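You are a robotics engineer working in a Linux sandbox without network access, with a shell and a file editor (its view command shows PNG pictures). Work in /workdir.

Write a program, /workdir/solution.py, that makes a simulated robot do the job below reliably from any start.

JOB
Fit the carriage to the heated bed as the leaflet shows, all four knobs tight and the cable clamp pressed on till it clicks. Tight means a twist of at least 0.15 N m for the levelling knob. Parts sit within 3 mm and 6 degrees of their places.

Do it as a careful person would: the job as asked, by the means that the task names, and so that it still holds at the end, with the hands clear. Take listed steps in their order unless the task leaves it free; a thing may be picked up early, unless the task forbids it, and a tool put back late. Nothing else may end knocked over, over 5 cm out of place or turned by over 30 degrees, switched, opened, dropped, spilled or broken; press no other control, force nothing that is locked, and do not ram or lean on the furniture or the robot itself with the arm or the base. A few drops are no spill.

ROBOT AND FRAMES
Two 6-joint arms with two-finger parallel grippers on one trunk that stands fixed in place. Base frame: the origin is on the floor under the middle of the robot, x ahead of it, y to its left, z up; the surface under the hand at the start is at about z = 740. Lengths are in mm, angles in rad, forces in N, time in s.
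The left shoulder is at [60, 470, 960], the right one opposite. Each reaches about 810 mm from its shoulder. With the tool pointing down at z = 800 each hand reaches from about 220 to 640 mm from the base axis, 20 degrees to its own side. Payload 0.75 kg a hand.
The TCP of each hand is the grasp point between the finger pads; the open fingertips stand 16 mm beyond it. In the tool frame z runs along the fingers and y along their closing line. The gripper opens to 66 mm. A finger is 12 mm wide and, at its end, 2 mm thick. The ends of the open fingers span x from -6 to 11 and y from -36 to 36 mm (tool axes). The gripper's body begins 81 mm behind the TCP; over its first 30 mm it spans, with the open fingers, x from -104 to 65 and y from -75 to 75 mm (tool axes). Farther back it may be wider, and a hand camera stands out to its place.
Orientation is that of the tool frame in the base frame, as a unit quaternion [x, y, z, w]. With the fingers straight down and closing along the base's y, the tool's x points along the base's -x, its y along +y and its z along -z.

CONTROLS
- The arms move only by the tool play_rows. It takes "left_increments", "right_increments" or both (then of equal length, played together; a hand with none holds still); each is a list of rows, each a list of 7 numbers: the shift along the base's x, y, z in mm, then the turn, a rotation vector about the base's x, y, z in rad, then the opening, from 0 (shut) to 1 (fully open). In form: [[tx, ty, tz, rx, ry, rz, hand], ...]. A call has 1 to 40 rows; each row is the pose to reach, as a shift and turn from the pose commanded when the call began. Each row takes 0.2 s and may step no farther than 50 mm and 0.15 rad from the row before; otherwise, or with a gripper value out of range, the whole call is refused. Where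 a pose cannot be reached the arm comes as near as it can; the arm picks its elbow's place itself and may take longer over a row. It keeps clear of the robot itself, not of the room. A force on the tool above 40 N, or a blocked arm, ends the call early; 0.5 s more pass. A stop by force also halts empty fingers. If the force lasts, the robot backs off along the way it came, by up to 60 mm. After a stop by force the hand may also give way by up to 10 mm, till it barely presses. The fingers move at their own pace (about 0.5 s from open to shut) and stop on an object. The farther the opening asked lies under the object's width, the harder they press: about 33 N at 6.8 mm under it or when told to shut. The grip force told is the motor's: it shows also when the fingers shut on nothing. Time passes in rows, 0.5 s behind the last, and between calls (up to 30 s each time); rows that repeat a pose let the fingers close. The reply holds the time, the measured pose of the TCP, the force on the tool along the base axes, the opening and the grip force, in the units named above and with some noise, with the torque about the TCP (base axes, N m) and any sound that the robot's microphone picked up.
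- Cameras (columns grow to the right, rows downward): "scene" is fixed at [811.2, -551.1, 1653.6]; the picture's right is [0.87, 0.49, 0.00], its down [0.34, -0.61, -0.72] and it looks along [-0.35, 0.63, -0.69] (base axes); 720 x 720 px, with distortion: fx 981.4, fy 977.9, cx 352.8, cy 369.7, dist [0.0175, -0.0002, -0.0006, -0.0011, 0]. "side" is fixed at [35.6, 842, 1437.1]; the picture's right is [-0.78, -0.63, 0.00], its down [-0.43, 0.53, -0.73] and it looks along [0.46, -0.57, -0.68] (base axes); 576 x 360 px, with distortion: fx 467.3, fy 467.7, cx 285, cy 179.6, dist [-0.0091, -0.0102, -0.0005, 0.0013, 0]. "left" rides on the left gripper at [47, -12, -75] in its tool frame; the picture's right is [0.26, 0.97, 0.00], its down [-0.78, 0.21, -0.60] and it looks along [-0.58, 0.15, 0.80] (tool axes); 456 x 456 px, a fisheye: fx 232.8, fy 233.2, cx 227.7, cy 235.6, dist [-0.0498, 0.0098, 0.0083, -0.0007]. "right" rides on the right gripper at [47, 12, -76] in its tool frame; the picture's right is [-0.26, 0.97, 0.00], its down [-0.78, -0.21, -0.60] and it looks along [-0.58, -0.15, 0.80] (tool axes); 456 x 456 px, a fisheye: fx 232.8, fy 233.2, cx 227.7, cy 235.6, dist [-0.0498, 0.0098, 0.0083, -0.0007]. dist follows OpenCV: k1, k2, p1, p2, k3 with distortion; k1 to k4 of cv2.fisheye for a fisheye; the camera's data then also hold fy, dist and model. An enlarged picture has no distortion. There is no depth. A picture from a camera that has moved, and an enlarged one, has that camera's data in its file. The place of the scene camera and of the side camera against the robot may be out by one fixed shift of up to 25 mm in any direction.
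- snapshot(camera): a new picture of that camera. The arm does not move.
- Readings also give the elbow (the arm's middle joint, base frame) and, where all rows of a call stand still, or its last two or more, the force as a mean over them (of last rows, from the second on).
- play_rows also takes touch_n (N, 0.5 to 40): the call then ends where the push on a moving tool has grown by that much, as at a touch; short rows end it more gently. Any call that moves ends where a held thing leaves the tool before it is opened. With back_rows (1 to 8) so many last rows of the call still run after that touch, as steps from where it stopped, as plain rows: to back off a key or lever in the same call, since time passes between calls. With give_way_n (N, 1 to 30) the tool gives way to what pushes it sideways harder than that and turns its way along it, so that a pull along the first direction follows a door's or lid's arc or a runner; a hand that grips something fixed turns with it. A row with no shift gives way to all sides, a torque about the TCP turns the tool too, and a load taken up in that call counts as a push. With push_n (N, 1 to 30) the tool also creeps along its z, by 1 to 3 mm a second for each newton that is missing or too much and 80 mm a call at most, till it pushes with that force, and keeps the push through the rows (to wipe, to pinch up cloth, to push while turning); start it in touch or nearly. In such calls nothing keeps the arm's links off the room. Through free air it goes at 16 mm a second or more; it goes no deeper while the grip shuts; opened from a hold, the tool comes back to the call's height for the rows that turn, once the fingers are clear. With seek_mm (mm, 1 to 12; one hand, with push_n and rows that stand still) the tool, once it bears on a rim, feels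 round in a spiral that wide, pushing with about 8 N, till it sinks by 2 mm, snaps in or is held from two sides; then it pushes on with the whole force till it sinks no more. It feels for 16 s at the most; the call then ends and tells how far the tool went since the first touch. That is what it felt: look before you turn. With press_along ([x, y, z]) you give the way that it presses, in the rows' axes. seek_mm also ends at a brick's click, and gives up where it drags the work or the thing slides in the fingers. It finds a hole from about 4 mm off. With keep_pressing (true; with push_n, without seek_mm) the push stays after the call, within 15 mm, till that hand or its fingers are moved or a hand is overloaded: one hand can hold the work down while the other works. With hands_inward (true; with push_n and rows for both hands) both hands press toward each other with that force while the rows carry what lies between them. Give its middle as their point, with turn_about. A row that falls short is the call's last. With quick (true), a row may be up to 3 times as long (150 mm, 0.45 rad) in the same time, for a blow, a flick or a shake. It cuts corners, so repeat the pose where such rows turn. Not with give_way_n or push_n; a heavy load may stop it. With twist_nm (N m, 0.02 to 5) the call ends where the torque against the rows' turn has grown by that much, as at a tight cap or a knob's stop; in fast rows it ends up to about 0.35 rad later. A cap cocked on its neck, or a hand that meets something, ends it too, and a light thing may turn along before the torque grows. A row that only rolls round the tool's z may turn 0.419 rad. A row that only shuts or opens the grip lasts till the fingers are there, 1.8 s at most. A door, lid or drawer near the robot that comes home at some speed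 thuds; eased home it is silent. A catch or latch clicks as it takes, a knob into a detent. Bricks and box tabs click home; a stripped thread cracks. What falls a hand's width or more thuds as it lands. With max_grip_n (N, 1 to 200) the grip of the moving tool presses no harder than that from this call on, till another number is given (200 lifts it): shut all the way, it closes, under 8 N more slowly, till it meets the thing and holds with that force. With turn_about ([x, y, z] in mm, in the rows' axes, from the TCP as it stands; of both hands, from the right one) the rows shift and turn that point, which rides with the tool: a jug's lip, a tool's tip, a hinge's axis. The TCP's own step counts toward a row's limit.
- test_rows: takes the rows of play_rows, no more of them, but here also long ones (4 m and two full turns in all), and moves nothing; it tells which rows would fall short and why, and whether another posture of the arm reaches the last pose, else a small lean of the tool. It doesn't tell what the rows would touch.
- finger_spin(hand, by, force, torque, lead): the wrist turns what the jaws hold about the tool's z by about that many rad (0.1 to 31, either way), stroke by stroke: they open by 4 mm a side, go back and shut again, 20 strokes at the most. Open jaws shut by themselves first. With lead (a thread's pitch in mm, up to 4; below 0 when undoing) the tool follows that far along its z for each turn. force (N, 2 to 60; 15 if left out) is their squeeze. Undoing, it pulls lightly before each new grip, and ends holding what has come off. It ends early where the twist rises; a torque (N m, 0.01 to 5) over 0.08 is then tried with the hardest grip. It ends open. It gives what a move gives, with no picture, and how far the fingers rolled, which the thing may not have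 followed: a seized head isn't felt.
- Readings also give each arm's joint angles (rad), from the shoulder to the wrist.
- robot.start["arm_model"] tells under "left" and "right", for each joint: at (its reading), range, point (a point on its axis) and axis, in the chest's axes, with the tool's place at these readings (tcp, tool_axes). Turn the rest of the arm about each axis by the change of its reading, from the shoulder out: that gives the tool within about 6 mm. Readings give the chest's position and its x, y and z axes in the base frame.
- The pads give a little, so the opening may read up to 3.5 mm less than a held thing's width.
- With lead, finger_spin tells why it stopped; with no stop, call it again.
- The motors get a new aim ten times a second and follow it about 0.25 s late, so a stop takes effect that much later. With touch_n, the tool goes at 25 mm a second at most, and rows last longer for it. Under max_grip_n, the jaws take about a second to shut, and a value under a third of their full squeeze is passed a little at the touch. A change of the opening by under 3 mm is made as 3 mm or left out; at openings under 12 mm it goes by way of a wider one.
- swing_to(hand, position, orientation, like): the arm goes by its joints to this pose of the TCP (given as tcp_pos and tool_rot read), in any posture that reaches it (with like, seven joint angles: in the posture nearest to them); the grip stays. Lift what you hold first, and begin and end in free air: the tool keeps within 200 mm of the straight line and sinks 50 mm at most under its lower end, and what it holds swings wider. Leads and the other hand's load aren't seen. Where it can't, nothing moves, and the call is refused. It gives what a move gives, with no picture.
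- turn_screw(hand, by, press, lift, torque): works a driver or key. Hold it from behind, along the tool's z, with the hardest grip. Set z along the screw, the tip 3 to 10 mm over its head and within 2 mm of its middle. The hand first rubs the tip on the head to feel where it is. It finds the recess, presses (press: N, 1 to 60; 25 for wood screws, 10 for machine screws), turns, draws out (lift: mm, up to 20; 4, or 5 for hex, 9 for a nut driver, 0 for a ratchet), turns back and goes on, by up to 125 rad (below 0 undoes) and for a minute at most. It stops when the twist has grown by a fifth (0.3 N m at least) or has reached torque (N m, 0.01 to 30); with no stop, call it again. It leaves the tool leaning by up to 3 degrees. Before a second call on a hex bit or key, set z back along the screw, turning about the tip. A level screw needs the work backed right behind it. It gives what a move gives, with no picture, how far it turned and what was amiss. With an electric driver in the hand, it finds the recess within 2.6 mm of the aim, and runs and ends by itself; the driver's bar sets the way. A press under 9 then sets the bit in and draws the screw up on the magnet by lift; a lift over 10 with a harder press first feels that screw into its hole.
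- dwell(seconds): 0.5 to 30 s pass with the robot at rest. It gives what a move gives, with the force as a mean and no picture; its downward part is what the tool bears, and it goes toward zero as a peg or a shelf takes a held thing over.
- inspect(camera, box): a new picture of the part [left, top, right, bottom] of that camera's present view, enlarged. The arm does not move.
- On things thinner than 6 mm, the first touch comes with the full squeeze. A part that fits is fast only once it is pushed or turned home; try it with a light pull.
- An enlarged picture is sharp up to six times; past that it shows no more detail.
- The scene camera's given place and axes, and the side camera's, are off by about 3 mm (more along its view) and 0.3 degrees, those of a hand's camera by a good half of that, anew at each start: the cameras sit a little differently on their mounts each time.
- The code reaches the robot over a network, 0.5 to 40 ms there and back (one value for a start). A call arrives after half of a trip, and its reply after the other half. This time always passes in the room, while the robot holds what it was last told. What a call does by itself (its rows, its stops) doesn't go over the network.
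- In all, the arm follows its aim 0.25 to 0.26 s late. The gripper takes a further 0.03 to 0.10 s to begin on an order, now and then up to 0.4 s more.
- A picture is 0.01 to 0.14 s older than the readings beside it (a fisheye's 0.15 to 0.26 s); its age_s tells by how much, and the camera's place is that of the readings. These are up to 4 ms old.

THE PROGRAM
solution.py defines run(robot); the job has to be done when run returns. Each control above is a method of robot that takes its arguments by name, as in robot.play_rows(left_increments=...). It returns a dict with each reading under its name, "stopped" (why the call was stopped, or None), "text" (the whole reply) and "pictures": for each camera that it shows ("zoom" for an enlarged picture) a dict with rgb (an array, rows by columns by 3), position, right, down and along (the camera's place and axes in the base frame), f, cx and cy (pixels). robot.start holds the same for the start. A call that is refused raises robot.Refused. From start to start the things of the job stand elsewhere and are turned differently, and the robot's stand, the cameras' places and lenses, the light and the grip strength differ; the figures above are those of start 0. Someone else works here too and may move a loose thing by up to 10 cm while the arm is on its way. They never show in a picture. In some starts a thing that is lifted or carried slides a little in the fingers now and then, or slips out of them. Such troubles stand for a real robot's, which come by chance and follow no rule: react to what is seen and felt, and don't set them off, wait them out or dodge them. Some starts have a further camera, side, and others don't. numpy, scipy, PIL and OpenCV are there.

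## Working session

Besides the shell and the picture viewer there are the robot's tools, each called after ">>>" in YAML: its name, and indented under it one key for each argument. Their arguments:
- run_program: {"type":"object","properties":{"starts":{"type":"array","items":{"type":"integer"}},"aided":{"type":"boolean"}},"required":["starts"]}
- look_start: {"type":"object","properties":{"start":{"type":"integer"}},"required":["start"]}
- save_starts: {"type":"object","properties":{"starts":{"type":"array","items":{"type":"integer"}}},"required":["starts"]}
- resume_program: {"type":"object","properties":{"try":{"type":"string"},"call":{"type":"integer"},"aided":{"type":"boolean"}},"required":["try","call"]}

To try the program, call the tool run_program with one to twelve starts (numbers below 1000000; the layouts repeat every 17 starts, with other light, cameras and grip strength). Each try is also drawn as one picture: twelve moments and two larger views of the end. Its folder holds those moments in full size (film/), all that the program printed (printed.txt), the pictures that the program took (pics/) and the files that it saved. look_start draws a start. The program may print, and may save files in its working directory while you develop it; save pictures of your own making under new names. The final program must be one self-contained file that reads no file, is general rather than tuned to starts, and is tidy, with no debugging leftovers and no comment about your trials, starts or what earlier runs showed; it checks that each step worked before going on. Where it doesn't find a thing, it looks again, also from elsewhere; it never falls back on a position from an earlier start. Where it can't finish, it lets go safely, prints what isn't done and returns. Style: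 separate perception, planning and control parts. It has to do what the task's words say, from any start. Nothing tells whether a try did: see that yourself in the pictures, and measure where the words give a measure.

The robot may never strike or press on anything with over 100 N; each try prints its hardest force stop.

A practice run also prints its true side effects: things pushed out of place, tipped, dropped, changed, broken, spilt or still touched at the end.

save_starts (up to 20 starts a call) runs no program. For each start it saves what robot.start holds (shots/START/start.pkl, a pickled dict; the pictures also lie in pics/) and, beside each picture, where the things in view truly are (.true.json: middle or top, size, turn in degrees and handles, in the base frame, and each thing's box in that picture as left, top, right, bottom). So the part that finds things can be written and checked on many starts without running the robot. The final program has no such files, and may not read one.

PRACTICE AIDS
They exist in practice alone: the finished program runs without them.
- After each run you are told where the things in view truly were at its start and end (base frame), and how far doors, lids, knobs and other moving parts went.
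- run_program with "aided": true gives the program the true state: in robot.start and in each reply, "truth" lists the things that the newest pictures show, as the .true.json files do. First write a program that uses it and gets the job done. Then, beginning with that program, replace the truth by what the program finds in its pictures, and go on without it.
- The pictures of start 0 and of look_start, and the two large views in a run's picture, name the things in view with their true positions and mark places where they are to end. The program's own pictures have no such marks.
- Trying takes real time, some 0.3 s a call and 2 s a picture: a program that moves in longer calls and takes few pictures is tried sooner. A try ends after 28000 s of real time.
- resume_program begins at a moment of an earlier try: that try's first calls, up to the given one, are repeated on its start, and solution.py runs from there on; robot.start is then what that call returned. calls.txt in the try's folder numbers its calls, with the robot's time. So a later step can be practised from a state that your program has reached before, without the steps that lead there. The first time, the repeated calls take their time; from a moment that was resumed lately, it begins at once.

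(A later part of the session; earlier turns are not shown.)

```bash
cd /workdir && cat dev/hooks.py dev/opt.py dev/common.py dev/t48.py dev/edit.py; ls runs | tail -20
```

```text
# ---------------- development hooks ----------------
import pickle, time, traceback, sys, os, functools
np.set_printoptions(precision=2,suppress=True,linewidth=220)
RESUME=None; STOP_AFTER=None; MAX_TROUBLE=None; MAX_CLOCK=None; TROUBLES=[0]; D6=np.array([1,1,1,57.3,57.3,57.3])
KINDS={k.name:k for k in (CLAMP,SPACER,KNOB,CARRIAGE)}
Kind.__reduce__=lambda s:(_kind,(s.name,))
def _kind(n): return KINDS[n]
class Rec:
    def __init__(s,robot):
        s.robot=robot; s.Refused=robot.Refused; s.log=[]; s.n=-1; s.start=robot.start; s.truth=None; s.clock=0; s.shots=[]
        if RESUME: s.n=RESUME[1]-1; s.start=_unpack(pickle.load(open('/workdir/runs/%s/start.pkl'%RESUME[0],'rb')))
        pickle.dump(_pack(s.start),open('start.pkl','wb')); s.keep('start',{},robot.start)
    def keep(s,n,k,r):
        s.n+=1; s.log.append((s.n,n,k,_pack(r))); s.clock=r.get('clock',s.clock)
        if r.get('truth'): s.truth=r['truth']
        if r.get('stopped') or r.get('heard'): say('  !',n,{a:b for a,b in k.items() if 'incr' not in a},r.get('stopped'),r.get('heard'))
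    def __getattr__(s,n):
        def f(**k):
            try: r=getattr(s.robot,n)(**k)
            except s.Refused as e: say('  REFUSED',n,e); raise
            s.keep(n,k,r)
            if MAX_CLOCK and s.clock>MAX_CLOCK: raise Enough
            return r
        return f
def _pack(r): r=dict(r); r['pictures']={c:dict(p,rgb=cv2.imencode('.png',p['rgb'])[1].tobytes()) for c,p in r.get('pictures',{}).items()}; return r
def _unpack(r): r=dict(r); r['pictures']={c:dict(p,rgb=cv2.imdecode(np.frombuffer(p['rgb'],np.uint8),1)) for c,p in r.get('pictures',{}).items()}; return r
REC=None; TRACE_=[]; DEPTH=[0]
def say(*a):
    line=' '.join(str(x) for x in a); TRACE_.append('[%d %.0f]%s%s'%(REC.n if REC else 0,REC.clock if REC else 0,' '*DEPTH[0],' '.join(line.split())))
def wrap(owner,name,before=None,after=None):
    old=getattr(owner,name) if isinstance(owner,type) else owner[name]
    static=isinstance(owner,type) and isinstance(owner.__dict__[name],staticmethod)
    def new(*a,**k):
        if before: before(*a,**k)
        n=REC.n; DEPTH[0]+=1
        try: r=old(*a,**k)
        except Trouble as t:
            if not hasattr(t,'told'): t.told=1; say('TROUBLE in',name,t); TROUBLES[0]+=1
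            if MAX_TROUBLE is not None and TROUBLES[0]>MAX_TROUBLE: raise Enough
            raise
        finally: DEPTH[0]-=1
        if after: after(r,REC.n-n,*a,**k)
        return r
    if isinstance(owner,type): setattr(owner,name,staticmethod(new) if static else new)
    else: owner[name]=new
_view0=Arm._view
def _view(s,p,f):
    v=_view0(s,p,f); v.call=REC.n; return v
Arm._view=_view
def shot(tag,views,fit,**k): REC.shots.append(dict(k,tag=tag,views=[(v.call,v.pose,v.blockers) for v in views],fit=tuple(fit) if fit else None,n=REC.n))
def fs(f): return '%.2f/%d'%(f.share,f.count)
def truth(name,near):
    c=[t for t in REC.truth or [] if name in t['name']]
    t=min(c,key=lambda t:length(np.array(t['centre'])-near),default=None)
    return t and 'T(%d,%d,%d y%d t%d)'%(*t['centre'],t['yaw'],t['tilt']) or ''
G=globals()
def _standing(r,n,view,kind,guess,doubt): shot('standing',[view],r,kind=kind.name,guess=guess); say('standing',kind.name,fs(r),r.pose[:3,3],difference(r.pose,guess)[:3],truth(kind.name,r.pose[:3,3]))
def _held(r,n,view,kind,guess): shot('held',[view],r,kind=kind.name,guess=guess); say('held',fs(r),difference(r.pose,guess)*D6,truth(kind.name,r.pose[:3,3]) if kind is CARRIAGE else '')
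wrap(G,'fit_standing',after=_standing); wrap(G,'fit_held',after=_held)
LAST={}
wrap(G,'fit_bed',after=lambda r,n,view,*a:LAST.update(bed=([view],r)))
def _bed(r,n,job,view,held=()): shot('bed',*LAST['bed']); say('bed',r,fs(LAST['bed'][1]),difference(LAST['bed'][1].pose,LAST['was'])*D6)
wrap(Job,'refit_bed',lambda job,*a:LAST.update(was=job.bench.bed),_bed)
wrap(Calibration,'adjust',after=lambda r,n,c,s,*a:say('sight',fs(LAST['bed'][1]),'dist %d'%length(s[-1].placed[:3,3]),'%.1f'%r[1][-1],*(['misfit',r[1].round(1),'err',(c.errors*([1e3]*6+[1]*3+[1e3]*3)).round(1)] if len(s)<=LAST.get('ns',0) else []),LAST.update(ns=len(s) if len(s)>LAST.get('ns',0) else 0) or ''))
wrap(Job,'notice',after=lambda r,n,job,arm,view:shot('notice',[view],None,bed=job.bench.bed,leaflet=job.bench.leaflet))
wrap(Job,'survey',lambda j:say('survey'),lambda r,n,j:say('known',' '.join('%s(%d,%d)'%(p.kind.name[-5:],*p.place[:2]) for p in j.bench.loose),'leaflet',bool(j.bench.leaflet) and min(np.arange(500,900),key=lambda x:abs(gap(np.array([[x,200,741.]]),j.bench.leaflet)+.1-.5))))
wrap(Arm,'settle',after=lambda r,n,a,t,*b,**k:say('settle',n,difference(a.tool,t)[:3]))
def _way(name):
    old=getattr(Arm,name)
    def f(s,x):
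        old(s,x)
        if 'entry' in LAST: LAST['way'].append(np.r_[difference(LAST['entry'],s.held.pose)*D6,s.bearing_down])
    setattr(Arm,name,f)
_way('nudge'); _way('swing')
def _lower(name,r,n,a,entry,*b,**k):
    W=np.array(LAST['way']).reshape(-1,7); del LAST['entry']; REC.shots.append(dict(tag='way',way=W,n=REC.n,name=name))
    i=np.nonzero(W[:,2]>0)[0][:1]; X=W[i[0]-1]+(W[i[0]]-W[i[0]-1])*W[i[0]-1,2]/(W[i[0]-1,2]-W[i[0],2]) if len(i) and i[0] and name=='thread' else None
    say(name,n,'end',W[-1] if len(W) else '',*(['at entry',X[[0,1,5,6]]] if X is not None else []))
for _n in ('lower','thread'): wrap(Arm,_n,lambda a,e,*b,**k:LAST.update(entry=e,way=[]),functools.partial(_lower,_n))
wrap(Arm,'roll',after=lambda r,n,a,to,*b,**k:k and say('roll',r,b,'%.2f'%a.joints[5],'w',a.width,'T',a.reply[a.side+'_ft_torque'][2],'lag %.1f'%(a.lag[5]*1e3)))
wrap(Arm,'press',after=lambda r,n,a,f:say('press',f,a.tool[:3,3],a.reply['left_ft_force']))
wrap(Job,'close_on',after=lambda r,n,a,g,*b,**k:say('gripped',a.side,a.width,'tilt %.2f open %d yaw %.2f'%(g.tilt,g.opening,hand_yaw(g.tool))))
for _n in ('pick','put_down','bring_near','land','calibrate','withdraw','release','see_seated','tighten','click','fetch'):
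    wrap(Job,_n,functools.partial(lambda n,j,*a:say(n,*[x.side if isinstance(x,Arm) else x.place if isinstance(x,Part) else '' for x in a]),_n))
STATES={}
class Enough(Exception): pass
def _insist(job,step,again):
    STATES[REC.n]=pickle.dumps(dict(bench=dict(job.bench.__dict__,fitted=[STEPS.index(s) for s in job.bench.fitted],loose=[(p.kind.name,p.pose) for p in job.bench.loose]),fastened=[STEPS.index(s) for s in job.fastened],
        arms=[dict(errors=a.calibration.errors,base=a.calibration.base,aim=a.aim,opening=a.opening,calibrated=a.calibrated,heard=a.heard) for a in (job.left,job.right)]))
    say('=====','again' if again else '',STEPS.index(step),step.kind.name,truth('heated bed',0))
    if STOP_AFTER is not None and STEPS.index(step)>STOP_AFTER: raise Enough
wrap(Job,'carry_out',_insist)
def restore(job,at=None):
    S=pickle.loads(pickle.load(open('/workdir/runs/%s/states.pkl'%RESUME[0],'rb'))[at or RESUME[1]]); b=job.bench; b.__dict__.update(S['bench'])
    b.fitted=[STEPS[i] for i in b.fitted]; b.loose=[Part(KINDS[k],P) for k,P in b.loose]; job.fastened=[STEPS[i] for i in S['fastened']]
    r=REC.robot.start if 'left_tcp_pos' in REC.robot.start else REC.dwell(seconds=.5)
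    for a,s in zip((job.left,job.right),S['arms']): a.calibration.errors=s.pop('errors'); a.calibration.base=s.pop('base',np.eye(4)); a._read(r); a.__dict__.update(s)
_run=run; _jobrun=Job.run
def resumed(job):
    restore(job); todo=[s for s in STEPS if s not in job.bench.fitted or (s.kind in (CLAMP,KNOB) and s not in job.fastened)]
    for step in todo: job.insist(step)
def run(robot):
    global REC
    t0=time.time(); REC=Rec(robot)
    if RESUME and Job.run is _jobrun: Job.run=resumed
    try: _run(REC)
    except Enough: pass
    except Exception: traceback.print_exc(file=sys.stdout); say(traceback.format_exc())
    finally:
        pickle.dump((REC.log,REC.shots),open('log.pkl','wb')); pickle.dump(STATES,open('states.pkl','wb')); open('trace.txt','w').write('\n'.join(TRACE_)+'\n')
        print('calls',REC.n,'real %.0f s'%(time.time()-t0))
MAX_TROUBLE=3; MAX_CLOCK=2300
import sys,pickle,glob
sys.path.insert(0,'/workdir/dev')
src=''.join(open(f).read() for f in sorted(glob.glob('/workdir/src/*.py')))
exec(compile(src,'sol','exec'),globals())
from plot import plot,grid
np.set_printoptions(precision=2,suppress=True,linewidth=220)
def unpack(r): r=dict(r); r['pictures']={c:dict(p,rgb=cv2.imdecode(np.frombuffer(p['rgb'],np.uint8),1)) for c,p in r.get('pictures',{}).items()}; return r
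def loadrun(name):
    log,shots=pickle.load(open(f'/workdir/runs/{name}/log.pkl','rb')); start=pickle.load(open(f'/workdir/runs/{name}/start.pkl','rb'))
    return log,shots,unpack(start)
class Fake:
    def __init__(s,start): s.start=start
def series(name,side='left'):
    """call, name, kwargs, commanded joints, measured joints, reply"""
    log,shots,start=loadrun(name); arm=Arm(Fake(start),side); out=[]; aim=arm.aim
    for n,f,k,r in log[1:]:
        if f=='swing_to' and k['hand']==side: aim=pose(k['position'],Rotation.from_quat(k['orientation']).as_matrix())
        elif f=='play_rows' and side+'_increments' in k: aim=moved(aim,np.array(k[side+'_increments'][-1][:6]))
        else: continue
        arm._read(r); out.append((n,f,k,arm.chain.solve(aim,arm.joints),arm.joints.copy(),r))
    return arm,out
def pic(log,n):
    for m,f,k,r in log:
        if m==n: return list(unpack(r)['pictures'].values())[0]
def overlay(log,shot,scale=1):
    """edge model of a logged fit drawn on its picture"""
    call,P,B=shot['views'][0]; p=pic(log,call); v=View(p,P,B); im=cv2.resize(p['rgb'][...,::-1].copy(),None,fx=scale,fy=scale,interpolation=cv2.INTER_CUBIC)
    if shot['fit'] is not None:
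        F=shot['fit'][0]; model=bed_edges if shot['tag']=='bed' else {k.name:k for k in (CLAMP,SPACER,KNOB,CARRIAGE)}[shot['kind']].edges
        E=model((inverse(F)@P)[:3,3]); X=apply(F,E[:,POINT]); X=X[v.sees(X)]
        for u in v.project(X): cv2.circle(im,tuple(((u+.5)*scale).astype(int).tolist()),1,(0,255,0),-1)
    cv2.putText(im,'%d %s %s'%(call,shot['tag'],'%.2f/%d'%shot['fit'][1:3] if shot['fit'] else ''),(4,16),0,.5,(255,255,255),2); cv2.putText(im,'%d %s %s'%(call,shot['tag'],'%.2f/%d'%shot['fit'][1:3] if shot['fit'] else ''),(4,16),0,.5,(0,0,0),1)
    return im
def show(run,calls,cols=3,size=456):
    log,shots,_=loadrun(run); ims=[]
    for c in calls:
        s=[s for s in shots if s.get('views') and s['views'][0][0]==c and s['tag']!='notice']
        im=overlay(log,s[-1]) if s else pic(log,c)['rgb'][...,::-1].copy()
        ims.append(cv2.resize(im,(size,size),interpolation=cv2.INTER_AREA))
    grid(ims,cols,'/workdir/v/a.png')
exec(open('/workdir/dev/common.py').read())
run=sys.argv[1]; a,b=map(int,sys.argv[2:4]); name=sys.argv[4]
log,shots,start=loadrun(run)
for n,f,k,r in log:
    if a<=n<=b and f in('snapshot',) and r.get('truth'):
        print(n,[(t['centre'],t['yaw'],t['tilt']) for t in r['truth'] if name in t['name']])
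for s in shots:
    if s['tag']=='way' and a<=s['n']<=b: print(s['n'],s['name']); print(s['way'])
def edit(p,*pairs):
    s=open(p).read()
    for a,b in pairs:
        assert s.count(a)==1,(p,a,s.count(a))
        s=s.replace(a,b)
    open(p,'w').write(s)
def between(p,a,b):
    s=open(p).read(); i=s.index(a); return s[i:s.index(b,i)]
023_start29
024_start18
024_start29
025_start29
026_start18
026_start29
027_start18
027_start29
028_start29
029_start29
030_start18
030_start22
030_start23
030_start25
031_start18
031_start23
032_start34
032_start36
032_start37
032_start38
```

```bash
cd /workdir && cat runs/032_start37/trace.txt | cut -c1-200 | sed -n '1,400p' | tail -150
```

```text
[239 341] land
[242 348]  held 0.76/84 [ 0.19 -0.08 -0.36 0.02 -0.03 0. ]
[243 348]  bed True 0.88/503 [ 0.94 -0.43 0.22 -0.13 0.26 -0.02]
[251 358]  settle 8 [ 0.52 0.53 -0.81]
[253 359]  held 0.76/84 [-0.08 0.05 0.17 0. -0. 0. ]
[254 359]  bed True 0.90/423 [-0.21 -0.52 -0.07 0.01 -0.13 -0.04]
[289 385]  thread 35 end [ 1.42 -0.83 5.19 0.23 -0.19 -0.33 0.16] at entry [ 0.23 0.12 -0.31 0.01]
[300 395]  lower 11 end [ 1.67 -0.47 0.54 -0.12 -0.93 -0.31 1.45]
[302 396]  held 0.55/61 [ 0.5 -0.84 2.74 -0.94 -1.12 0.01]
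[303 396]  bed True 1.00/302 [ 0.25 -0.81 0.41 -0.06 0.04 -0.2 ]
[303 396] release left
[306 400] see_seated
[308 401]  bed True 0.82/520 [ 0.37 0.19 0.01 0.06 -0.01 0.09]
[309 401]  standing spacer 0.78/86 [531.33 228.45 746.1 ] [-0.22 0.3 2.6 ] T(530,215,752 y-152 t0)
[309 401]===== 2 spacer T(470,287,758 y-89 t0)
[309 401] fetch
[309 401]  pick left [471.54 127.56 734.99]
[313 405]    standing knob 0.94/63 [536.59 135.44 743.46] [-1.93 11.77 3.46] T(533,123,747 y-61 t0)
[314 405]   standing spacer 1.00/109 [470.12 131.43 742.38] [-1.42 3.86 7.38] T(467,120,749 y-54 t0)
[321 414]    settle 5 [-0.16 0.55 0.3 ]
[322 417]   gripped left 13.5 tilt 0.00 open 31 yaw -0.68
[325 420]   held 0.73/80 [-0.11 0.52 -0.74 -0.82 0.12 0. ]
[325 420] land
[329 432]  held 0.54/59 [ 0.09 -0.08 0.21 0.12 0.06 0. ]
[330 432]  bed True 0.64/654 [-1.51 -0.89 -0.23 -0.37 -0.03 -0.13]
[335 438]  settle 5 [1.06 0.01 1.85]
[337 439]  held 0.56/61 [-0. 0. -0.08 -0.07 -0.1 -0. ]
[338 439]  bed True 0.77/618 [-0.17 0.02 0.13 -0.02 0.38 -0. ]
[355 452]  thread 17 end [ 1.5 -0.56 4.49 0.31 0.38 -0.2 1.42] at entry [-0.13 0.14 -0.33 0.53]
[366 462]  lower 11 end [ 1.54 0.05 0.99 0.28 -0.31 -0.08 -0.07]
[368 463]  held 0.43/47 [ 0.9 -0.57 2.41 0.16 1.97 -0.02]
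[369 463]  bed True 0.72/366 [-0.08 -0.6 0.02 -0.21 -0. -0.01]
[369 463] release left
[372 467] see_seated
[374 468]  bed True 0.81/612 [ 0.06 0.65 -0.12 0.23 0.02 -0.03]
[375 468]  standing spacer 0.85/93 [381.68 367.68 745.79] [-0.58 0.02 1.54] T(384,358,752 y113 t0)
[375 468]===== 3 spacer T(470,287,758 y-89 t0)
[375 468] fetch
[375 468]  pick left [373.52 -2.71 740.12]
[381 489]   standing spacer 1.00/110 [373.26 -2.84 743.86] [-0.27 -0.14 3.74] T(367,-11,749 y-107 t0)
[388 498]    settle 5 [-0.42 0.33 -0.17]
[389 500]   gripped left 13.5 tilt 0.00 open 31 yaw 2.60
[392 503]   held 0.63/69 [-1.78 0.62 -0.73 0.23 -0.28 -0. ]
[392 503] land
[396 518]  held 0.70/77 [-0. 0.01 -0.07 -0.21 0.25 -0.01]
[397 518]  bed True 0.99/519 [ 0.05 1.83 -0.66 0.36 -0.32 0.15]
[403 526]  settle 6 [0.47 0.3 0.96]
[405 527]  held 0.69/76 [-0.02 -0.05 0.07 -0.07 -0.02 -0. ]
[406 527]  bed True 1.00/445 [-0.08 -0.39 -0.11 0.02 -0.02 0. ]
[422 539]  thread 16 end [ 0.09 -0.11 4.04 0.06 0.64 0.27 1.42] at entry [ 0.73 0.35 0. -1.81]
[433 550]  lower 11 end [ 0.36 0.26 0.5 0.14 0.45 0.46 -0.24]
[435 550]  held 0.59/64 [-0.67 -0.9 2.25 1.56 -0.16 0.01]
[436 550]  bed True 1.00/305 [-0.2 -0.53 0.42 -0.01 -0.03 -0.02]
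[436 550] release left
[439 554] see_seated
[441 555]  bed True 0.97/494 [ 0.36 0.66 0.21 -0.06 0.07 0.13]
[442 555]  standing spacer 0.85/94 [526.06 372.61 745.07] [ 0.09 -0.36 1.55] T(529,359,752 y160 t0)
[442 555]===== 4 spacer T(470,287,758 y-89 t0)
[442 555] fetch
[442 555]  pick left [378.65 -81.33 738.13]
[446 563]   standing spacer 1.00/110 [378.53 -78.6 744.29] [-0.12 2.73 6.15] T(371,-87,749 y-106 t0)
[453 572]    settle 5 [-0.25 0.81 -1.56]
[454 574]   gripped left 13.2 tilt 0.30 open 31 yaw -0.66
[457 577]   held 0.65/72 [ 0.03 0.39 0.23 -0.39 -0.05 -0. ]
[457 577] land
[461 590]  held 0.76/84 [-0.06 -0.07 -0.04 -0.31 0.13 -0.01]
[462 590]  bed True 0.79/431 [ 1.42 -1.49 1.77 0.81 -0.35 -0.21]
[467 596]  settle 5 [-0.86 0.32 0.97]
[469 597]  held 0.76/84 [-0.02 -0.04 -0.03 -0.05 -0. -0. ]
[470 597]  bed True 0.78/406 [-0.24 -0.14 0.01 -0.08 0.02 -0.09]
[494 615]  thread 24 end [ 1.51 -0.78 5.37 -0.75 -0.39 0.34 -0.64] at entry [-0.19 -0.26 0.2 1.07]
[506 627]  lower 12 end [ 0.64 0.6 0.97 -0.22 -0.14 0.31 0.38]
[508 628]  held 0.46/51 [ 2.16 2.74 2.72 0.72 -1.46 -0.03]
[509 628]  bed True 0.76/289 [ 0.33 -0.74 -0.2 -0.3 -0.02 0.23]
[509 628]  TROUBLE in land it cannot be fitted as it is held
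[509 628]withdraw
[509 628] put_down left
[523 644]  lower 11 end [ 2.12 -0.08 -1.57 0.32 -0.1 0.66 7.67]
[523 644]  release left
[530 658]bed True 0.98/278 [ 0.13 4.33 -2.59 -0.52 -0.16 -0.63]
[530 658]survey
[539 676]known riage(446,529) knob(413,127) knob(451,44) knob(536,135) knob(581,48) pacer(317,220) leaflet 626
[539 676]===== again 4 spacer T(469,288,758 y-90 t0)
[539 676] see_seated
[540 676]  bed True 0.78/169 [ 0.7 -2.12 5.05 -0.62 -0.5 -0.27]
[540 676] fetch
[540 676]  pick left [317.88 220.08 740. ]
[544 682]   standing spacer 1.00/109 [316.8 218.35 742.48] [-1.08 -1.73 2.48] T(316,210,749 y157 t0)
[556 696]    settle 11 [-0.21 0.78 -1.77]
[557 698]   gripped left 13.8 tilt 0.00 open 31 yaw -0.27
[560 701]   held 0.75/83 [ 1.13 -0.09 -0.62 -0.93 0.46 0. ]
[560 701] land
[563 709]  held 0.81/89 [ 0.02 -0.14 -0.05 -0.32 -0.04 -0.01]
[564 709]  bed True 0.91/626 [-2.38 -0.96 -2.49 0.86 0.74 0.15]
[568 714]  settle 4 [-0.05 1.29 0.12]
[570 715]  held 0.81/89 [ 0. -0.04 -0.02 -0.09 -0.05 -0. ]
[571 715]  bed True 0.93/585 [ 0.01 0.04 -0.11 0.01 0.04 -0.01]
[595 733]  thread 24 end [ 1.32 -0.5 4.86 -0.3 -0.43 0.02 -0.17] at entry [ 0.18 -0.11 0.06 -0.53]
[603 740]  lower 8 end [ -1.44 1.26 -13.22 0.06 0.04 0.33 6.12]
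[605 741]  held 0.72/79 [-0.62 -0.14 4.01 -0.96 0.47 -0. ]
[606 741]  bed True 0.95/471 [ 0.57 -1.13 -0.17 -0.24 0.16 0.3 ]
[606 741] release left
[609 745] see_seated
[611 746]  bed True 0.88/622 [ 0.27 0.24 0.44 0.14 -0.1 0.13]
[612 746]  standing spacer 0.23/25 [386.13 223.23 745.04] [-0.29 -0.22 -0.11] T(385,214,769 y21 t1)
[615 754]  bed True 0.94/462 [ 0.1 0.94 0.59 -0.33 0.01 -0.07]
[616 754]  standing spacer 0.33/36 [385.74 223.69 746.14] [-0.69 -0.8 -0.04] T(385,214,769 y21 t1)
[619 759]  bed True 0.96/571 [-0.23 0. -0.09 -0.23 0. -0.07]
[620 759]  standing spacer 0.32/35 [385.78 223.46 745.49] [-0.33 -1.12 -0.89] T(385,214,769 y21 t1)
[623 767]  bed True 0.95/699 [ 0.23 -0.47 -0.09 0.6 0.1 0.14]
[624 767]  standing spacer 0.35/38 [386.02 223.63 744.89] [-0.5 -0.29 -0.75] T(385,214,769 y21 t1)
[624 767] TROUBLE in carry_out it did not stay on
[624 767]withdraw
[627 774]bed True 0.95/302 [ 1.25 2.76 -3.25 -0.23 -0.47 0.1 ]
[627 774]survey
[652 834]known riage(446,529) knob(413,127) knob(451,44) knob(536,135) knob(581,48) leaflet 623
[652 834]===== again 4 spacer T(469,287,758 y-90 t0)
[652 834] see_seated
[653 834]  bed False 0.92/51 [-2.69 0.2 -4.13 0.19 0.49 -0.51]
[654 834]  standing spacer 0.00/0 [387.88 226.56 742.1 ] [0. 0. 0.] T(385,214,769 y21 t1)
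[657 840]  bed True 0.95/452 [-1.53 -2.39 2.81 -0.1 0.46 -0.23]
[658 840]  standing spacer 0.32/35 [385.25 223.72 745.89] [-0.83 -0.73 0.28] T(385,214,769 y21 t1)
[661 845]  bed True 0.96/576 [-0.34 0.15 0.35 -0.23 -0.05 0.02]
[662 845]  standing spacer 0.32/35 [385.34 223.59 745.19] [-0.43 -1. -1.01] T(385,214,769 y21 t1)
[665 854]  bed True 0.94/691 [ 0.73 -0.33 0.03 0.52 0.07 0.09]
[666 854]  standing spacer 0.35/38 [386.2 223.78 744.77] [-0.41 -0.34 -0.88] T(385,214,769 y21 t1)
[666 854] fetch
[666 854]  survey
[691 914]  known riage(446,529) knob(413,127) knob(451,44) knob(536,135) knob(581,48) leaflet 620
[691 914]  TROUBLE in fetch none is to be seen
[691 914]withdraw
[694 921]bed True 0.96/303 [ 0.85 2.49 -3.29 0.03 -0.4 0.13]
[694 921]survey
[704 938]  standing knob 0.10/23 [383.1 349.27 748.51] [-1.51 -6.91 8.51] T(411,119,747 y-103 t0)
[711 953]  standing knob 0.09/21 [522.01 363.87 739.21] [-1.95 4.67 -0.79] T(533,123,747 y-61 t0)
[721 981]known riage(446,529) knob(413,127) knob(451,44) knob(536,135) knob(581,48) leaflet 621
[721 981]===== again 4 spacer T(469,287,758 y-90 t0)
[721 981] see_seated
[722 981]  bed False 0.94/56 [-2.76 0.1 -2.96 0.04 0.39 -0.32]
[723 981]  standing spacer 0.00/0 [387.6 226.45 741.83] [0. 0. 0.] T(385,214,769 y21 t1)
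[726 988]  bed True 0.96/450 [-0.9 -2.32 3.09 -0.4 0.3 -0.22]
[727 988]  standing spacer 0.32/35 [385.61 223.68 746.11] [-0.83 -0.73 0.31] T(385,214,769 y21 t1)
[730 993]  bed True 0.96/575 [-0.39 -0.2 0.08 -0.18 -0.03 -0.09]
[731 993]  standing spacer 0.32/35 [385.54 223.42 744.58] [-0.39 -0.92 -1.49] T(385,214,769 y21 t1)
[734 1001]  bed True 0.94/699 [ 0.66 -0.21 0.28 0.53 0.16 0.17]
[735 1001]  standing spacer 0.35/38 [386.38 223.54 744.69] [-0.44 -0.34 -1.18] T(385,214,769 y21 t1)
[735 1001] fetch
[735 1001]  survey
[760 1062]  known riage(446,529) knob(413,127) knob(451,44) knob(536,135) knob(581,48) leaflet 620
[760 1062]  TROUBLE in fetch none is to be seen
```

```bash
cd /workdir && python3 dev/t48.py 032_start37 470 612 spacer | cut -c1-250
```

```text
470 [([384.0, 358.0, 752.0], 113.0, 0), ([530.0, 215.0, 752.0], -152.0, 0), ([529.0, 359.0, 752.0], 160.0, 0), ([390.0, 211.0, 795.0], 158.0, 2)]
509 [([384.0, 357.0, 752.0], 114.0, 0), ([531.0, 215.0, 752.0], -152.0, 0), ([529.0, 359.0, 752.0], 161.0, 0), ([386.0, 214.0, 752.0], 158.0, 1)]
530 [([384.0, 360.0, 752.0], 113.0, 0), ([528.0, 215.0, 752.0], -153.0, 0), ([528.0, 359.0, 752.0], 160.0, 0), ([316.0, 210.0, 749.0], 157.0, 0)]
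533 [([384.0, 360.0, 752.0], 113.0, 0), ([528.0, 215.0, 752.0], -153.0, 0), ([528.0, 359.0, 752.0], 160.0, 0), ([316.0, 210.0, 749.0], 157.0, 0)]
536 [([384.0, 360.0, 752.0], 113.0, 0), ([528.0, 215.0, 752.0], -153.0, 0), ([528.0, 359.0, 752.0], 160.0, 0), ([316.0, 210.0, 749.0], 157.0, 0)]
539 [([384.0, 360.0, 752.0], 113.0, 0), ([528.0, 215.0, 752.0], -153.0, 0), ([528.0, 359.0, 752.0], 160.0, 0), ([316.0, 210.0, 749.0], 157.0, 0)]
540 [([384.0, 360.0, 752.0], 113.0, 0), ([528.0, 215.0, 752.0], -153.0, 0), ([528.0, 359.0, 752.0], 160.0, 0), ([316.0, 210.0, 749.0], 157.0, 0)]
543 [([384.0, 360.0, 752.0], 113.0, 0), ([528.0, 215.0, 752.0], -153.0, 0), ([528.0, 359.0, 752.0], 160.0, 0), ([316.0, 210.0, 749.0], 157.0, 0)]
564 [([384.0, 360.0, 752.0], 113.0, 0), ([528.0, 215.0, 752.0], -153.0, 0), ([528.0, 359.0, 752.0], 160.0, 0), ([390.0, 215.0, 808.0], 33.0, 2)]
571 [([384.0, 360.0, 752.0], 113.0, 0), ([528.0, 215.0, 752.0], -153.0, 0), ([528.0, 359.0, 752.0], 160.0, 0), ([388.0, 214.0, 795.0], 34.0, 1)]
606 [([384.0, 359.0, 752.0], 113.0, 0), ([529.0, 215.0, 752.0], -153.0, 0), ([528.0, 359.0, 752.0], 160.0, 0), ([385.0, 214.0, 769.0], 21.0, 0)]
611 [([384.0, 359.0, 752.0], 113.0, 0), ([529.0, 215.0, 752.0], -153.0, 0), ([528.0, 359.0, 752.0], 160.0, 0), ([385.0, 214.0, 769.0], 21.0, 1)]
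494 thread
[[ -3.57   2.19 -10.85   0.71   1.54  -0.06   0.92]
 [ -3.8    1.91  -9.92   0.65   1.46  -0.08   0.88]
 [ -2.28   1.25  -7.4    0.29   0.94  -0.08  -1.25]
 [ -2.28   1.26  -7.13   0.25   0.9   -0.16  -0.24]
 [ -2.18   1.02  -6.25   0.19   0.83  -0.18   0.13]
 [ -2.37   1.2   -5.52   0.21   0.93  -0.09   0.87]
 [ -3.19   1.67  -4.97   0.31   1.09  -0.08   1.44]
 [ -2.52   0.92  -3.72   0.04   0.86  -0.2   -0.06]
 [ -2.43   1.01  -3.72   0.05   0.85  -0.19  -0.05]
 [ -0.78   0.6   -3.45  -0.22   0.57   0.15  -0.45]
 [ -0.14   0.48  -2.6   -0.22   0.37   0.14  -0.1 ]
 [ -0.12   0.46  -2.44  -0.23   0.36   0.14  -0.29]
 [  0.01   0.52  -1.76  -0.26   0.31   0.14  -1.22]
 [ -0.16   0.66  -1.77  -0.26   0.31   0.16  -1.46]
 [ -0.33   0.65  -1.78  -0.25   0.33   0.15  -1.51]
 [ -0.56   0.28  -1.7   -0.35   0.41   0.28  -0.08]
 [ -1.49   0.57  -0.71  -0.32   0.61   0.22   0.21]
 [ -1.41   0.58  -0.43  -0.33   0.58   0.23  -0.21]
 [ -0.57  -0.15  -0.49  -0.48   0.39   0.25   0.05]
 [ -0.45  -0.17  -0.32  -0.53   0.37   0.21   1.32]
 [  1.42  -0.82   2.04  -0.68  -0.25   0.13  -0.48]
 [  1.46  -0.79   2.38  -0.68  -0.27   0.26   0.41]
 [  1.44  -0.56   3.49  -0.69  -0.32   0.28   0.24]
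 [  1.51  -0.78   5.37  -0.75  -0.39   0.34  -0.64]]
506 lower
[[  0.29   0.6  -23.65  -0.55  -0.13   0.26  -0.54]
 [ -0.23   1.18 -22.43  -0.44   0.03   0.07   0.97]
 [ -0.47   1.4  -20.06  -0.37   0.09   0.08   0.72]
 [ -0.83   1.31 -18.16  -0.3    0.16   0.15   1.  ]
 [ -0.54   1.48 -15.36  -0.23   0.23   0.18   0.74]
 [ -0.42   0.91 -12.61  -0.23   0.13   0.2   -0.05]
 [ -0.5    1.09 -11.02  -0.1    0.21   0.1    1.1 ]
 [  0.27   0.73  -9.22  -0.22  -0.01   0.09   1.33]
 [  0.37   0.57  -6.36  -0.22  -0.03   0.31   0.62]
 [  0.54   0.58  -3.42  -0.27  -0.1    0.24  -0.11]
 [  0.66   0.64  -1.17  -0.23  -0.11   0.3    0.1 ]
 [  0.64   0.6    0.97  -0.22  -0.14   0.31   0.38]]
523 lower
[[-0.22  0.62 -9.89  0.09  0.12  0.4   0.21]
 [-0.71  0.91 -8.76  0.24  0.33  0.48  0.53]
 [-0.18  0.83 -7.56  0.26  0.21  0.42  0.33]
 [-0.08  0.67 -6.31  0.26  0.25  0.49  0.37]
 [ 0.84  0.45 -4.93  0.31  0.23  0.56  0.84]
 [ 1.79 -0.19 -3.24  0.15 -0.02  0.54  0.18]
 [ 2.24 -0.59 -2.11  0.07 -0.14  0.65  0.57]
 [ 2.21 -0.45 -2.04  0.11 -0.17  0.58  2.69]
 [ 2.1  -0.31 -1.99  0.19 -0.11  0.63  4.55]
 [ 2.1  -0.08 -1.79  0.25 -0.13  0.61  5.99]
 [ 2.12 -0.08 -1.57  0.32 -0.1   0.66  7.67]]
595 thread
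[[ -2.99   2.71 -10.22   0.97   1.21  -0.1    0.56]
 [ -3.4    3.05  -9.48   1.04   1.31  -0.09   1.13]
 [ -2.53   2.24  -7.05   0.79   0.99  -0.1   -0.52]
 [ -2.63   2.34  -7.     0.8    0.99  -0.1    0.76]
 [ -0.85   1.12  -4.56   0.44   0.52   0.31  -0.55]
 [ -0.97   1.24  -4.43   0.44   0.52   0.31   0.54]
 [ -0.83   0.96  -3.02   0.35   0.42   0.38   0.15]
 [ -1.69   0.99  -2.75   0.32   0.62   0.37   1.13]
 [  0.01  -0.27  -1.03  -0.02   0.18   0.37  -0.8 ]
 [ -0.07  -0.19  -1.05  -0.01   0.19   0.37  -0.85]
 [ -0.13  -0.26  -0.98  -0.07   0.11   0.37  -1.36]
 [ -1.16   0.63  -1.08   0.14   0.37   0.37  -1.36]
 [ -1.16   0.63  -1.08   0.14   0.37   0.37  -1.36]
 [ -1.15   0.62  -1.     0.13   0.37   0.37  -1.46]
 [ -0.92   0.8   -0.9    0.16   0.32   0.49  -1.57]
 [ -0.82   0.78  -0.88   0.15   0.31   0.5   -1.58]
 [  0.88  -0.61  -0.75  -0.18  -0.17   0.05  -1.74]
 [  0.02  -0.01  -0.73  -0.02   0.06   0.06  -1.73]
 [ -0.37   0.23  -0.65   0.05   0.15   0.05  -0.38]
 [  0.79  -0.5    0.74  -0.2   -0.17   0.06  -0.7 ]
 [  0.9   -0.52   0.85  -0.23  -0.22   0.07   0.54]
 [  0.88  -0.67   1.67  -0.28  -0.28   0.05   0.8 ]
 [  0.99  -0.58   2.85  -0.3   -0.32   0.06   0.79]
 [  1.32  -0.5    4.86  -0.3   -0.43   0.02  -0.17]]
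603 lower
[[  1.13  -0.38 -23.48  -0.35  -0.49   0.01  -1.22]
 [  1.23  -0.12 -21.17  -0.39  -0.56   0.04  -1.23]
 [  0.99   0.02 -18.37  -0.38  -0.55   0.12  -1.66]
 [ -0.02   0.59 -16.53  -0.2   -0.34   0.19  -0.92]
 [ -1.24   1.18 -15.34  -0.05  -0.08   0.23   0.15]
 [ -1.42   1.12 -15.09  -0.02  -0.06   0.29   2.19]
 [ -1.54   1.26 -14.97   0.01  -0.     0.33   4.95]
 [ -1.44   1.26 -13.22   0.06   0.04   0.33   6.12]]
```

```bash
cd /workdir && grep -h -A3 " lower " runs/03[012]_*/trace.txt | grep -E "lower|held" | cut -c1-120 | head -150
```

```text
[155 230]    lower 15 end [-1.66 -2.38 -0.28 -0.2 0.38 -0.01 6.15]
[210 298]  lower 4 end [ 0.92 -0.42 0.01 -0.11 -1.85 0.3 1.77]
[213 299]  held 0.98/106 [-0.06 0.04 0.14 0.48 -0.08 0.22]
[292 380]  lower 12 end [-0.02 0.24 0.03 -0.11 -1.44 -0.08 0.56]
[295 381]  held 0.63/66 [ -5.17 3.6 17.61 -12.4 -18.17 0.12]
[295 381]  TROUBLE in land it cannot be fitted as it is held
[308 396]   lower 10 end [ 0.68 0.21 -3.17 -0.26 -0.55 0.09 6.39]
[386 485]  lower 11 end [ 0.74 -0.35 0.05 -0.71 -1.77 0.01 0.05]
[389 486]  held 0.58/60 [ -5.32 3.59 18.15 -12.95 -18.1 0.71]
[389 486]  TROUBLE in land it cannot be fitted as it is held
[128 208]    lower 6 end [ 2.34 0.85 0.28 0.54 -0.28 -0.04 0.91]
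[182 273]  lower 3 end [ 1.16 -0.82 0.07 -0.48 -0.99 -0.44 4.01]
[185 274]  held 1.00/108 [ 0.06 0.09 -0.1 1.1 -0.16 0.48]
[290 369]  lower 13 end [-0.63 0.45 0.1 -0.72 -0.56 0.27 1.78]
[293 370]  held 0.61/63 [ -4.74 4.85 17.79 -16.52 -16.58 -0.73]
[293 370]  TROUBLE in land it cannot be fitted as it is held
[308 388]   lower 12 end [ 0.29 0.21 -3.05 0.26 0.36 -0.03 6.97]
[405 490]  lower 13 end [-0.15 -0.32 0.13 -1.07 -1.77 -0.12 4.1 ]
[408 490]  held 0.62/65 [ -4.87 2.59 16.23 -11.08 -19.39 0.79]
[408 490]  TROUBLE in land it cannot be fitted as it is held
[139 218]    lower 13 end [-0.73 -1.52 -0.28 0.1 0.22 0.01 6.31]
[209 303]  lower 8 end [ 0.45 -0.09 -0.23 0.45 -1.96 0.43 6.32]
[212 304]  held 0.89/96 [-0.01 -0.04 -0.02 -0.52 0.21 -0.2 ]
[314 398]  lower 10 end [ 1.64 -0.58 0.06 -1.48 -2.18 -0.24 0.72]
[317 400]  held 0.52/54 [ -2.76 6.22 18.83 -21.31 -10.12 0.47]
[317 400]  TROUBLE in land it cannot be fitted as it is held
[334 419]   lower 14 end [-1.49 1.22 -2.37 0. 0.18 -0.12 6.61]
[411 507]  lower 11 end [ 0.31 0.11 0.09 -0.69 -1.43 0.11 0.86]
[414 508]  held 0.58/60 [ -4.88 5.31 18.48 -18.79 -16.24 1.08]
[414 508]  TROUBLE in land it cannot be fitted as it is held
[135 211]    lower 18 end [-1.36 -2.75 -0.46 -0.56 0.48 0.04 6.66]
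[203 289]  lower 8 end [-0.31 0.33 -0.15 -0.5 -0.47 0.35 6.71]
[206 290]  held 0.99/107 [ 0.02 0.05 -0.03 0.17 0.04 0.15]
[288 375]  lower 12 end [ 0.79 -0.46 0.13 -0.05 -1.16 -0.27 2.19]
[291 376]  held 0.53/58 [-0.9 0.5 2.37 -0.92 -0.8 0.01]
[359 446]  lower 11 end [ 1.45 -0.2 0.8 -0.9 -2.72 -0.06 0.8 ]
[362 447]  held 0.42/46 [ 1.7 -1.42 2.85 -1.53 -0.6 0.07]
[426 522]  lower 11 end [ 0.54 0.34 0.21 0.14 -2.02 -0.15 0.61]
[429 522]  held 0.49/54 [-0.6 -0.63 1.46 1. -0.21 -0.03]
[494 592]  lower 11 end [ 0.1 0.31 0.95 -0.52 -1.83 0.13 -0.99]
[497 592]  held 0.45/49 [ 2.14 2.23 2.8 1.12 -2.05 -0.07]
[633 705]  lower 8 end [ 0.55 0.1 -2.42 -0.41 -1.68 0.49 7.31]
[636 706]  held 0.80/129 [ 1.32 -0.23 0.56 -1.38 -4.84 0.77]
[140 213]    lower 14 end [ 1.61 -1.47 -0.15 -0.31 0.19 -0.09 6.33]
[201 286]  lower 7 end [ 0.11 -0.04 -0.23 0.19 -1.32 0.03 6.02]
[204 287]  held 1.00/108 [ 0.02 0.07 -0.11 0.28 0.2 0.13]
[291 369]  lower 15 end [-0.62 0.09 0.01 -0.62 -1.34 0.16 7.46]
[294 370]  held 0.48/52 [-0.77 0.36 2.23 -0.42 -2. -0.01]
[392 462]  lower 13 end [-0.28 0.09 0.02 -0.84 -1.55 0.36 9.09]
[395 463]  held 0.38/41 [-0.06 -0.08 0.19 -0.4 0.11 0.01]
[458 548]  lower 11 end [ 0.85 0.11 0.06 -0.11 -1.64 0.05 1.64]
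[461 549]  held 0.46/51 [-0.41 -0.84 1.98 1.23 0.4 -0.03]
[561 644]  lower 13 end [ 0.17 -0.21 -0.31 -0.95 -1.37 0.42 7.15]
[564 645]  held 0.33/36 [ 0.74 1.06 1.35 0.87 -1.89 -0.06]
[576 659]   lower 9 end [-0.33 -0.26 -3.45 0.34 0.03 -0. 6.52]
[665 756]  lower 11 end [ 1.51 -0.68 0.92 -1.89 -2.3 0.23 2.02]
[668 757]  held 0.33/36 [ 1.21 1.85 2.9 0.65 -1.37 -0.08]
[681 771]   lower 10 end [-0.84 -0.25 -2.36 0.43 0.06 0.13 6.65]
[754 858]  lower 11 end [ 0.86 -0.61 1.02 -1.3 -1.31 0.43 2.51]
[757 859]  held 0.42/46 [ 1.14 1.77 2.94 1.17 -1.89 -0.08]
[986 1031]  lower 7 end [ 0.22 -0.02 0.35 -0.47 -2.47 0.29 4.25]
[989 1032]  held 0.88/147 [ 0.65 -0.44 0.93 -0.48 -4.01 0.23]
[137 219]  lower 16 end [-1.71 -3.46 0.14 -0.36 0.28 -0.49 6.12]
[206 312]  lower 6 end [ 1.06 -0.6 0.05 0.47 -0.99 0.35 3.86]
[208 313]  held 0.99/107 [-0.12 -0.01 0.11 0.47 0.4 0.26]
[312 411]  lower 13 end [-0.42 0.15 0.31 0.1 -0.8 -0.29 2.26]
[314 412]  held 0.53/58 [-0.76 0.42 1.97 -0.91 -0.91 0.01]
[410 505]  lower 11 end [ 0.83 -0.44 0.66 -0.14 -0.91 -0.21 -1.5 ]
[412 506]  held 0.50/55 [ 0.48 -0.56 1.68 0.19 1.56 0. ]
[479 584]  lower 11 end [ 0.84 -0.41 0.85 0.17 -0.48 -0.4 0.33]
[481 585]  held 0.62/68 [-0.72 -0.81 1.83 0.94 -0.49 -0. ]
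[522 638]    lower 14 end [-1.27 -0.71 0.95 -0.16 0.06 0.06 5.93]
[583 717]  lower 11 end [-0.04 0.06 0.77 -0.35 -0.77 -0.12 -1.68]
[585 718]  held 0.47/51 [ 1.75 1.77 3.02 0.83 -1.92 -0.03]
[718 833]  lower 6 end [-0.35 -0.18 0.18 -0.97 0.52 -0.06 0.59]
[720 834]  held 0.93/138 [ 0.02 -0.3 0.19 -0.87 -0.24 -0.14] T(491,302,774 y-94 t0)
[213 422]    lower 10 end [ 0.68 -0.6 -5.96 -0.23 -0.03 -0.2 6.41]
[269 488]  lower 6 end [-0.05 -0.01 0.04 0.3 -0.26 0.16 6.7 ]
[271 490]  held 0.92/99 [ 0.05 0.04 -0.09 0.33 -0.03 0.17]
[354 564]  lower 11 end [ 0.34 0.2 0.49 -0.49 -0.97 -0.23 1.25]
[356 565]  held 0.53/58 [-0.75 0.56 2.31 -0.31 -1.62 -0.01]
[423 633]  lower 12 end [-0.56 0.71 1.33 0.02 -0.13 0.52 2.11]
[425 634]  held 0.39/43 [ 0.72 -0.58 2.09 0.04 1.68 -0.01]
[495 722]  lower 11 end [ 0.66 0.01 0.35 -0.02 -0.13 0.13 0.74]
[497 724]  held 0.61/66 [-0.65 -0.89 2.25 1.38 -0.33 -0.01]
[571 801]  lower 12 end [ 0.46 0.67 1.11 -0.42 -0.27 0.33 0.12]
[573 802]  held 0.59/65 [ 0.79 0.61 0.83 -0.92 -0.29 -0. ]
[645 872]  lower 5 end [ 0.91 -0.05 0.83 -0.5 -0.77 0.06 1.52]
[647 873]  held 0.90/129 [ 0.33 -0.44 -0.6 -0.82 -0.87 -0.21] T(399,268,773 y-92 t0)
[126 217]    lower 7 end [ 1.02 1.16 0.15 0.28 -0.22 -0.23 0.17]
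[193 297]  lower 8 end [ 0.13 -0.02 -0.13 0.48 -0.47 -0.16 6.04]
[195 298]  held 0.99/107 [-0.02 0.05 -0.01 0.25 0.24 0.05]
[300 395]  lower 11 end [ 1.67 -0.47 0.54 -0.12 -0.93 -0.31 1.45]
[302 396]  held 0.55/61 [ 0.5 -0.84 2.74 -0.94 -1.12 0.01]
[366 462]  lower 11 end [ 1.54 0.05 0.99 0.28 -0.31 -0.08 -0.07]
[368 463]  held 0.43/47 [ 0.9 -0.57 2.41 0.16 1.97 -0.02]
[433 550]  lower 11 end [ 0.36 0.26 0.5 0.14 0.45 0.46 -0.24]
[435 550]  held 0.59/64 [-0.67 -0.9 2.25 1.56 -0.16 0.01]
[506 627]  lower 12 end [ 0.64 0.6 0.97 -0.22 -0.14 0.31 0.38]
[508 628]  held 0.46/51 [ 2.16 2.74 2.72 0.72 -1.46 -0.03]
[509 628]  TROUBLE in land it cannot be fitted as it is held
[523 644]  lower 11 end [ 2.12 -0.08 -1.57 0.32 -0.1 0.66 7.67]
[603 740]  lower 8 end [ -1.44 1.26 -13.22 0.06 0.04 0.33 6.12]
[605 741]  held 0.72/79 [-0.62 -0.14 4.01 -0.96 0.47 -0. ]
[162 254]    lower 13 end [ 0.37 -0.18 0.12 -0.2 0.21 0.01 5.34]
[231 336]  lower 7 end [-0.52 0.08 -0.1 0.36 -0.01 0.44 6.03]
[233 337]  held 0.94/102 [ 0. 0.01 -0.04 0.16 0.12 0.11]
[314 415]  lower 11 end [ 0.57 0.12 0.03 -0.17 -0.32 0.21 -0.62]
[316 416]  held 0.53/58 [-1.16 0.6 2.86 -0.62 -1.17 0. ]
[444 532]  lower 13 end [-0.29 0.24 -0.44 -0.48 -0.23 0.12 6.3 ]
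[446 533]  held 0.48/52 [ 0.06 -0.07 0.52 -0.17 0.57 0. ]
[508 616]  lower 10 end [ 0.95 -0.11 0.49 0.22 -0.51 0.14 -0.69]
[510 616]  held 0.55/61 [-0.63 -0.8 2.11 1.34 0.19 -0.01]
[574 685]  lower 11 end [ 0.59 -0.33 0.99 -0.87 -0.56 0.27 0.75]
[576 686]  held 0.46/51 [ 0.69 0.92 1.71 -0.93 0.18 0.01]
[688 784]  lower 5 end [ 0.57 0.21 0.21 0.68 -0.54 -0.05 1.46]
[690 785]  held 0.85/131 [-0.88 -0.29 2.11 0.08 -0.72 0.03] T(442,311,774 y-87 t0)
```

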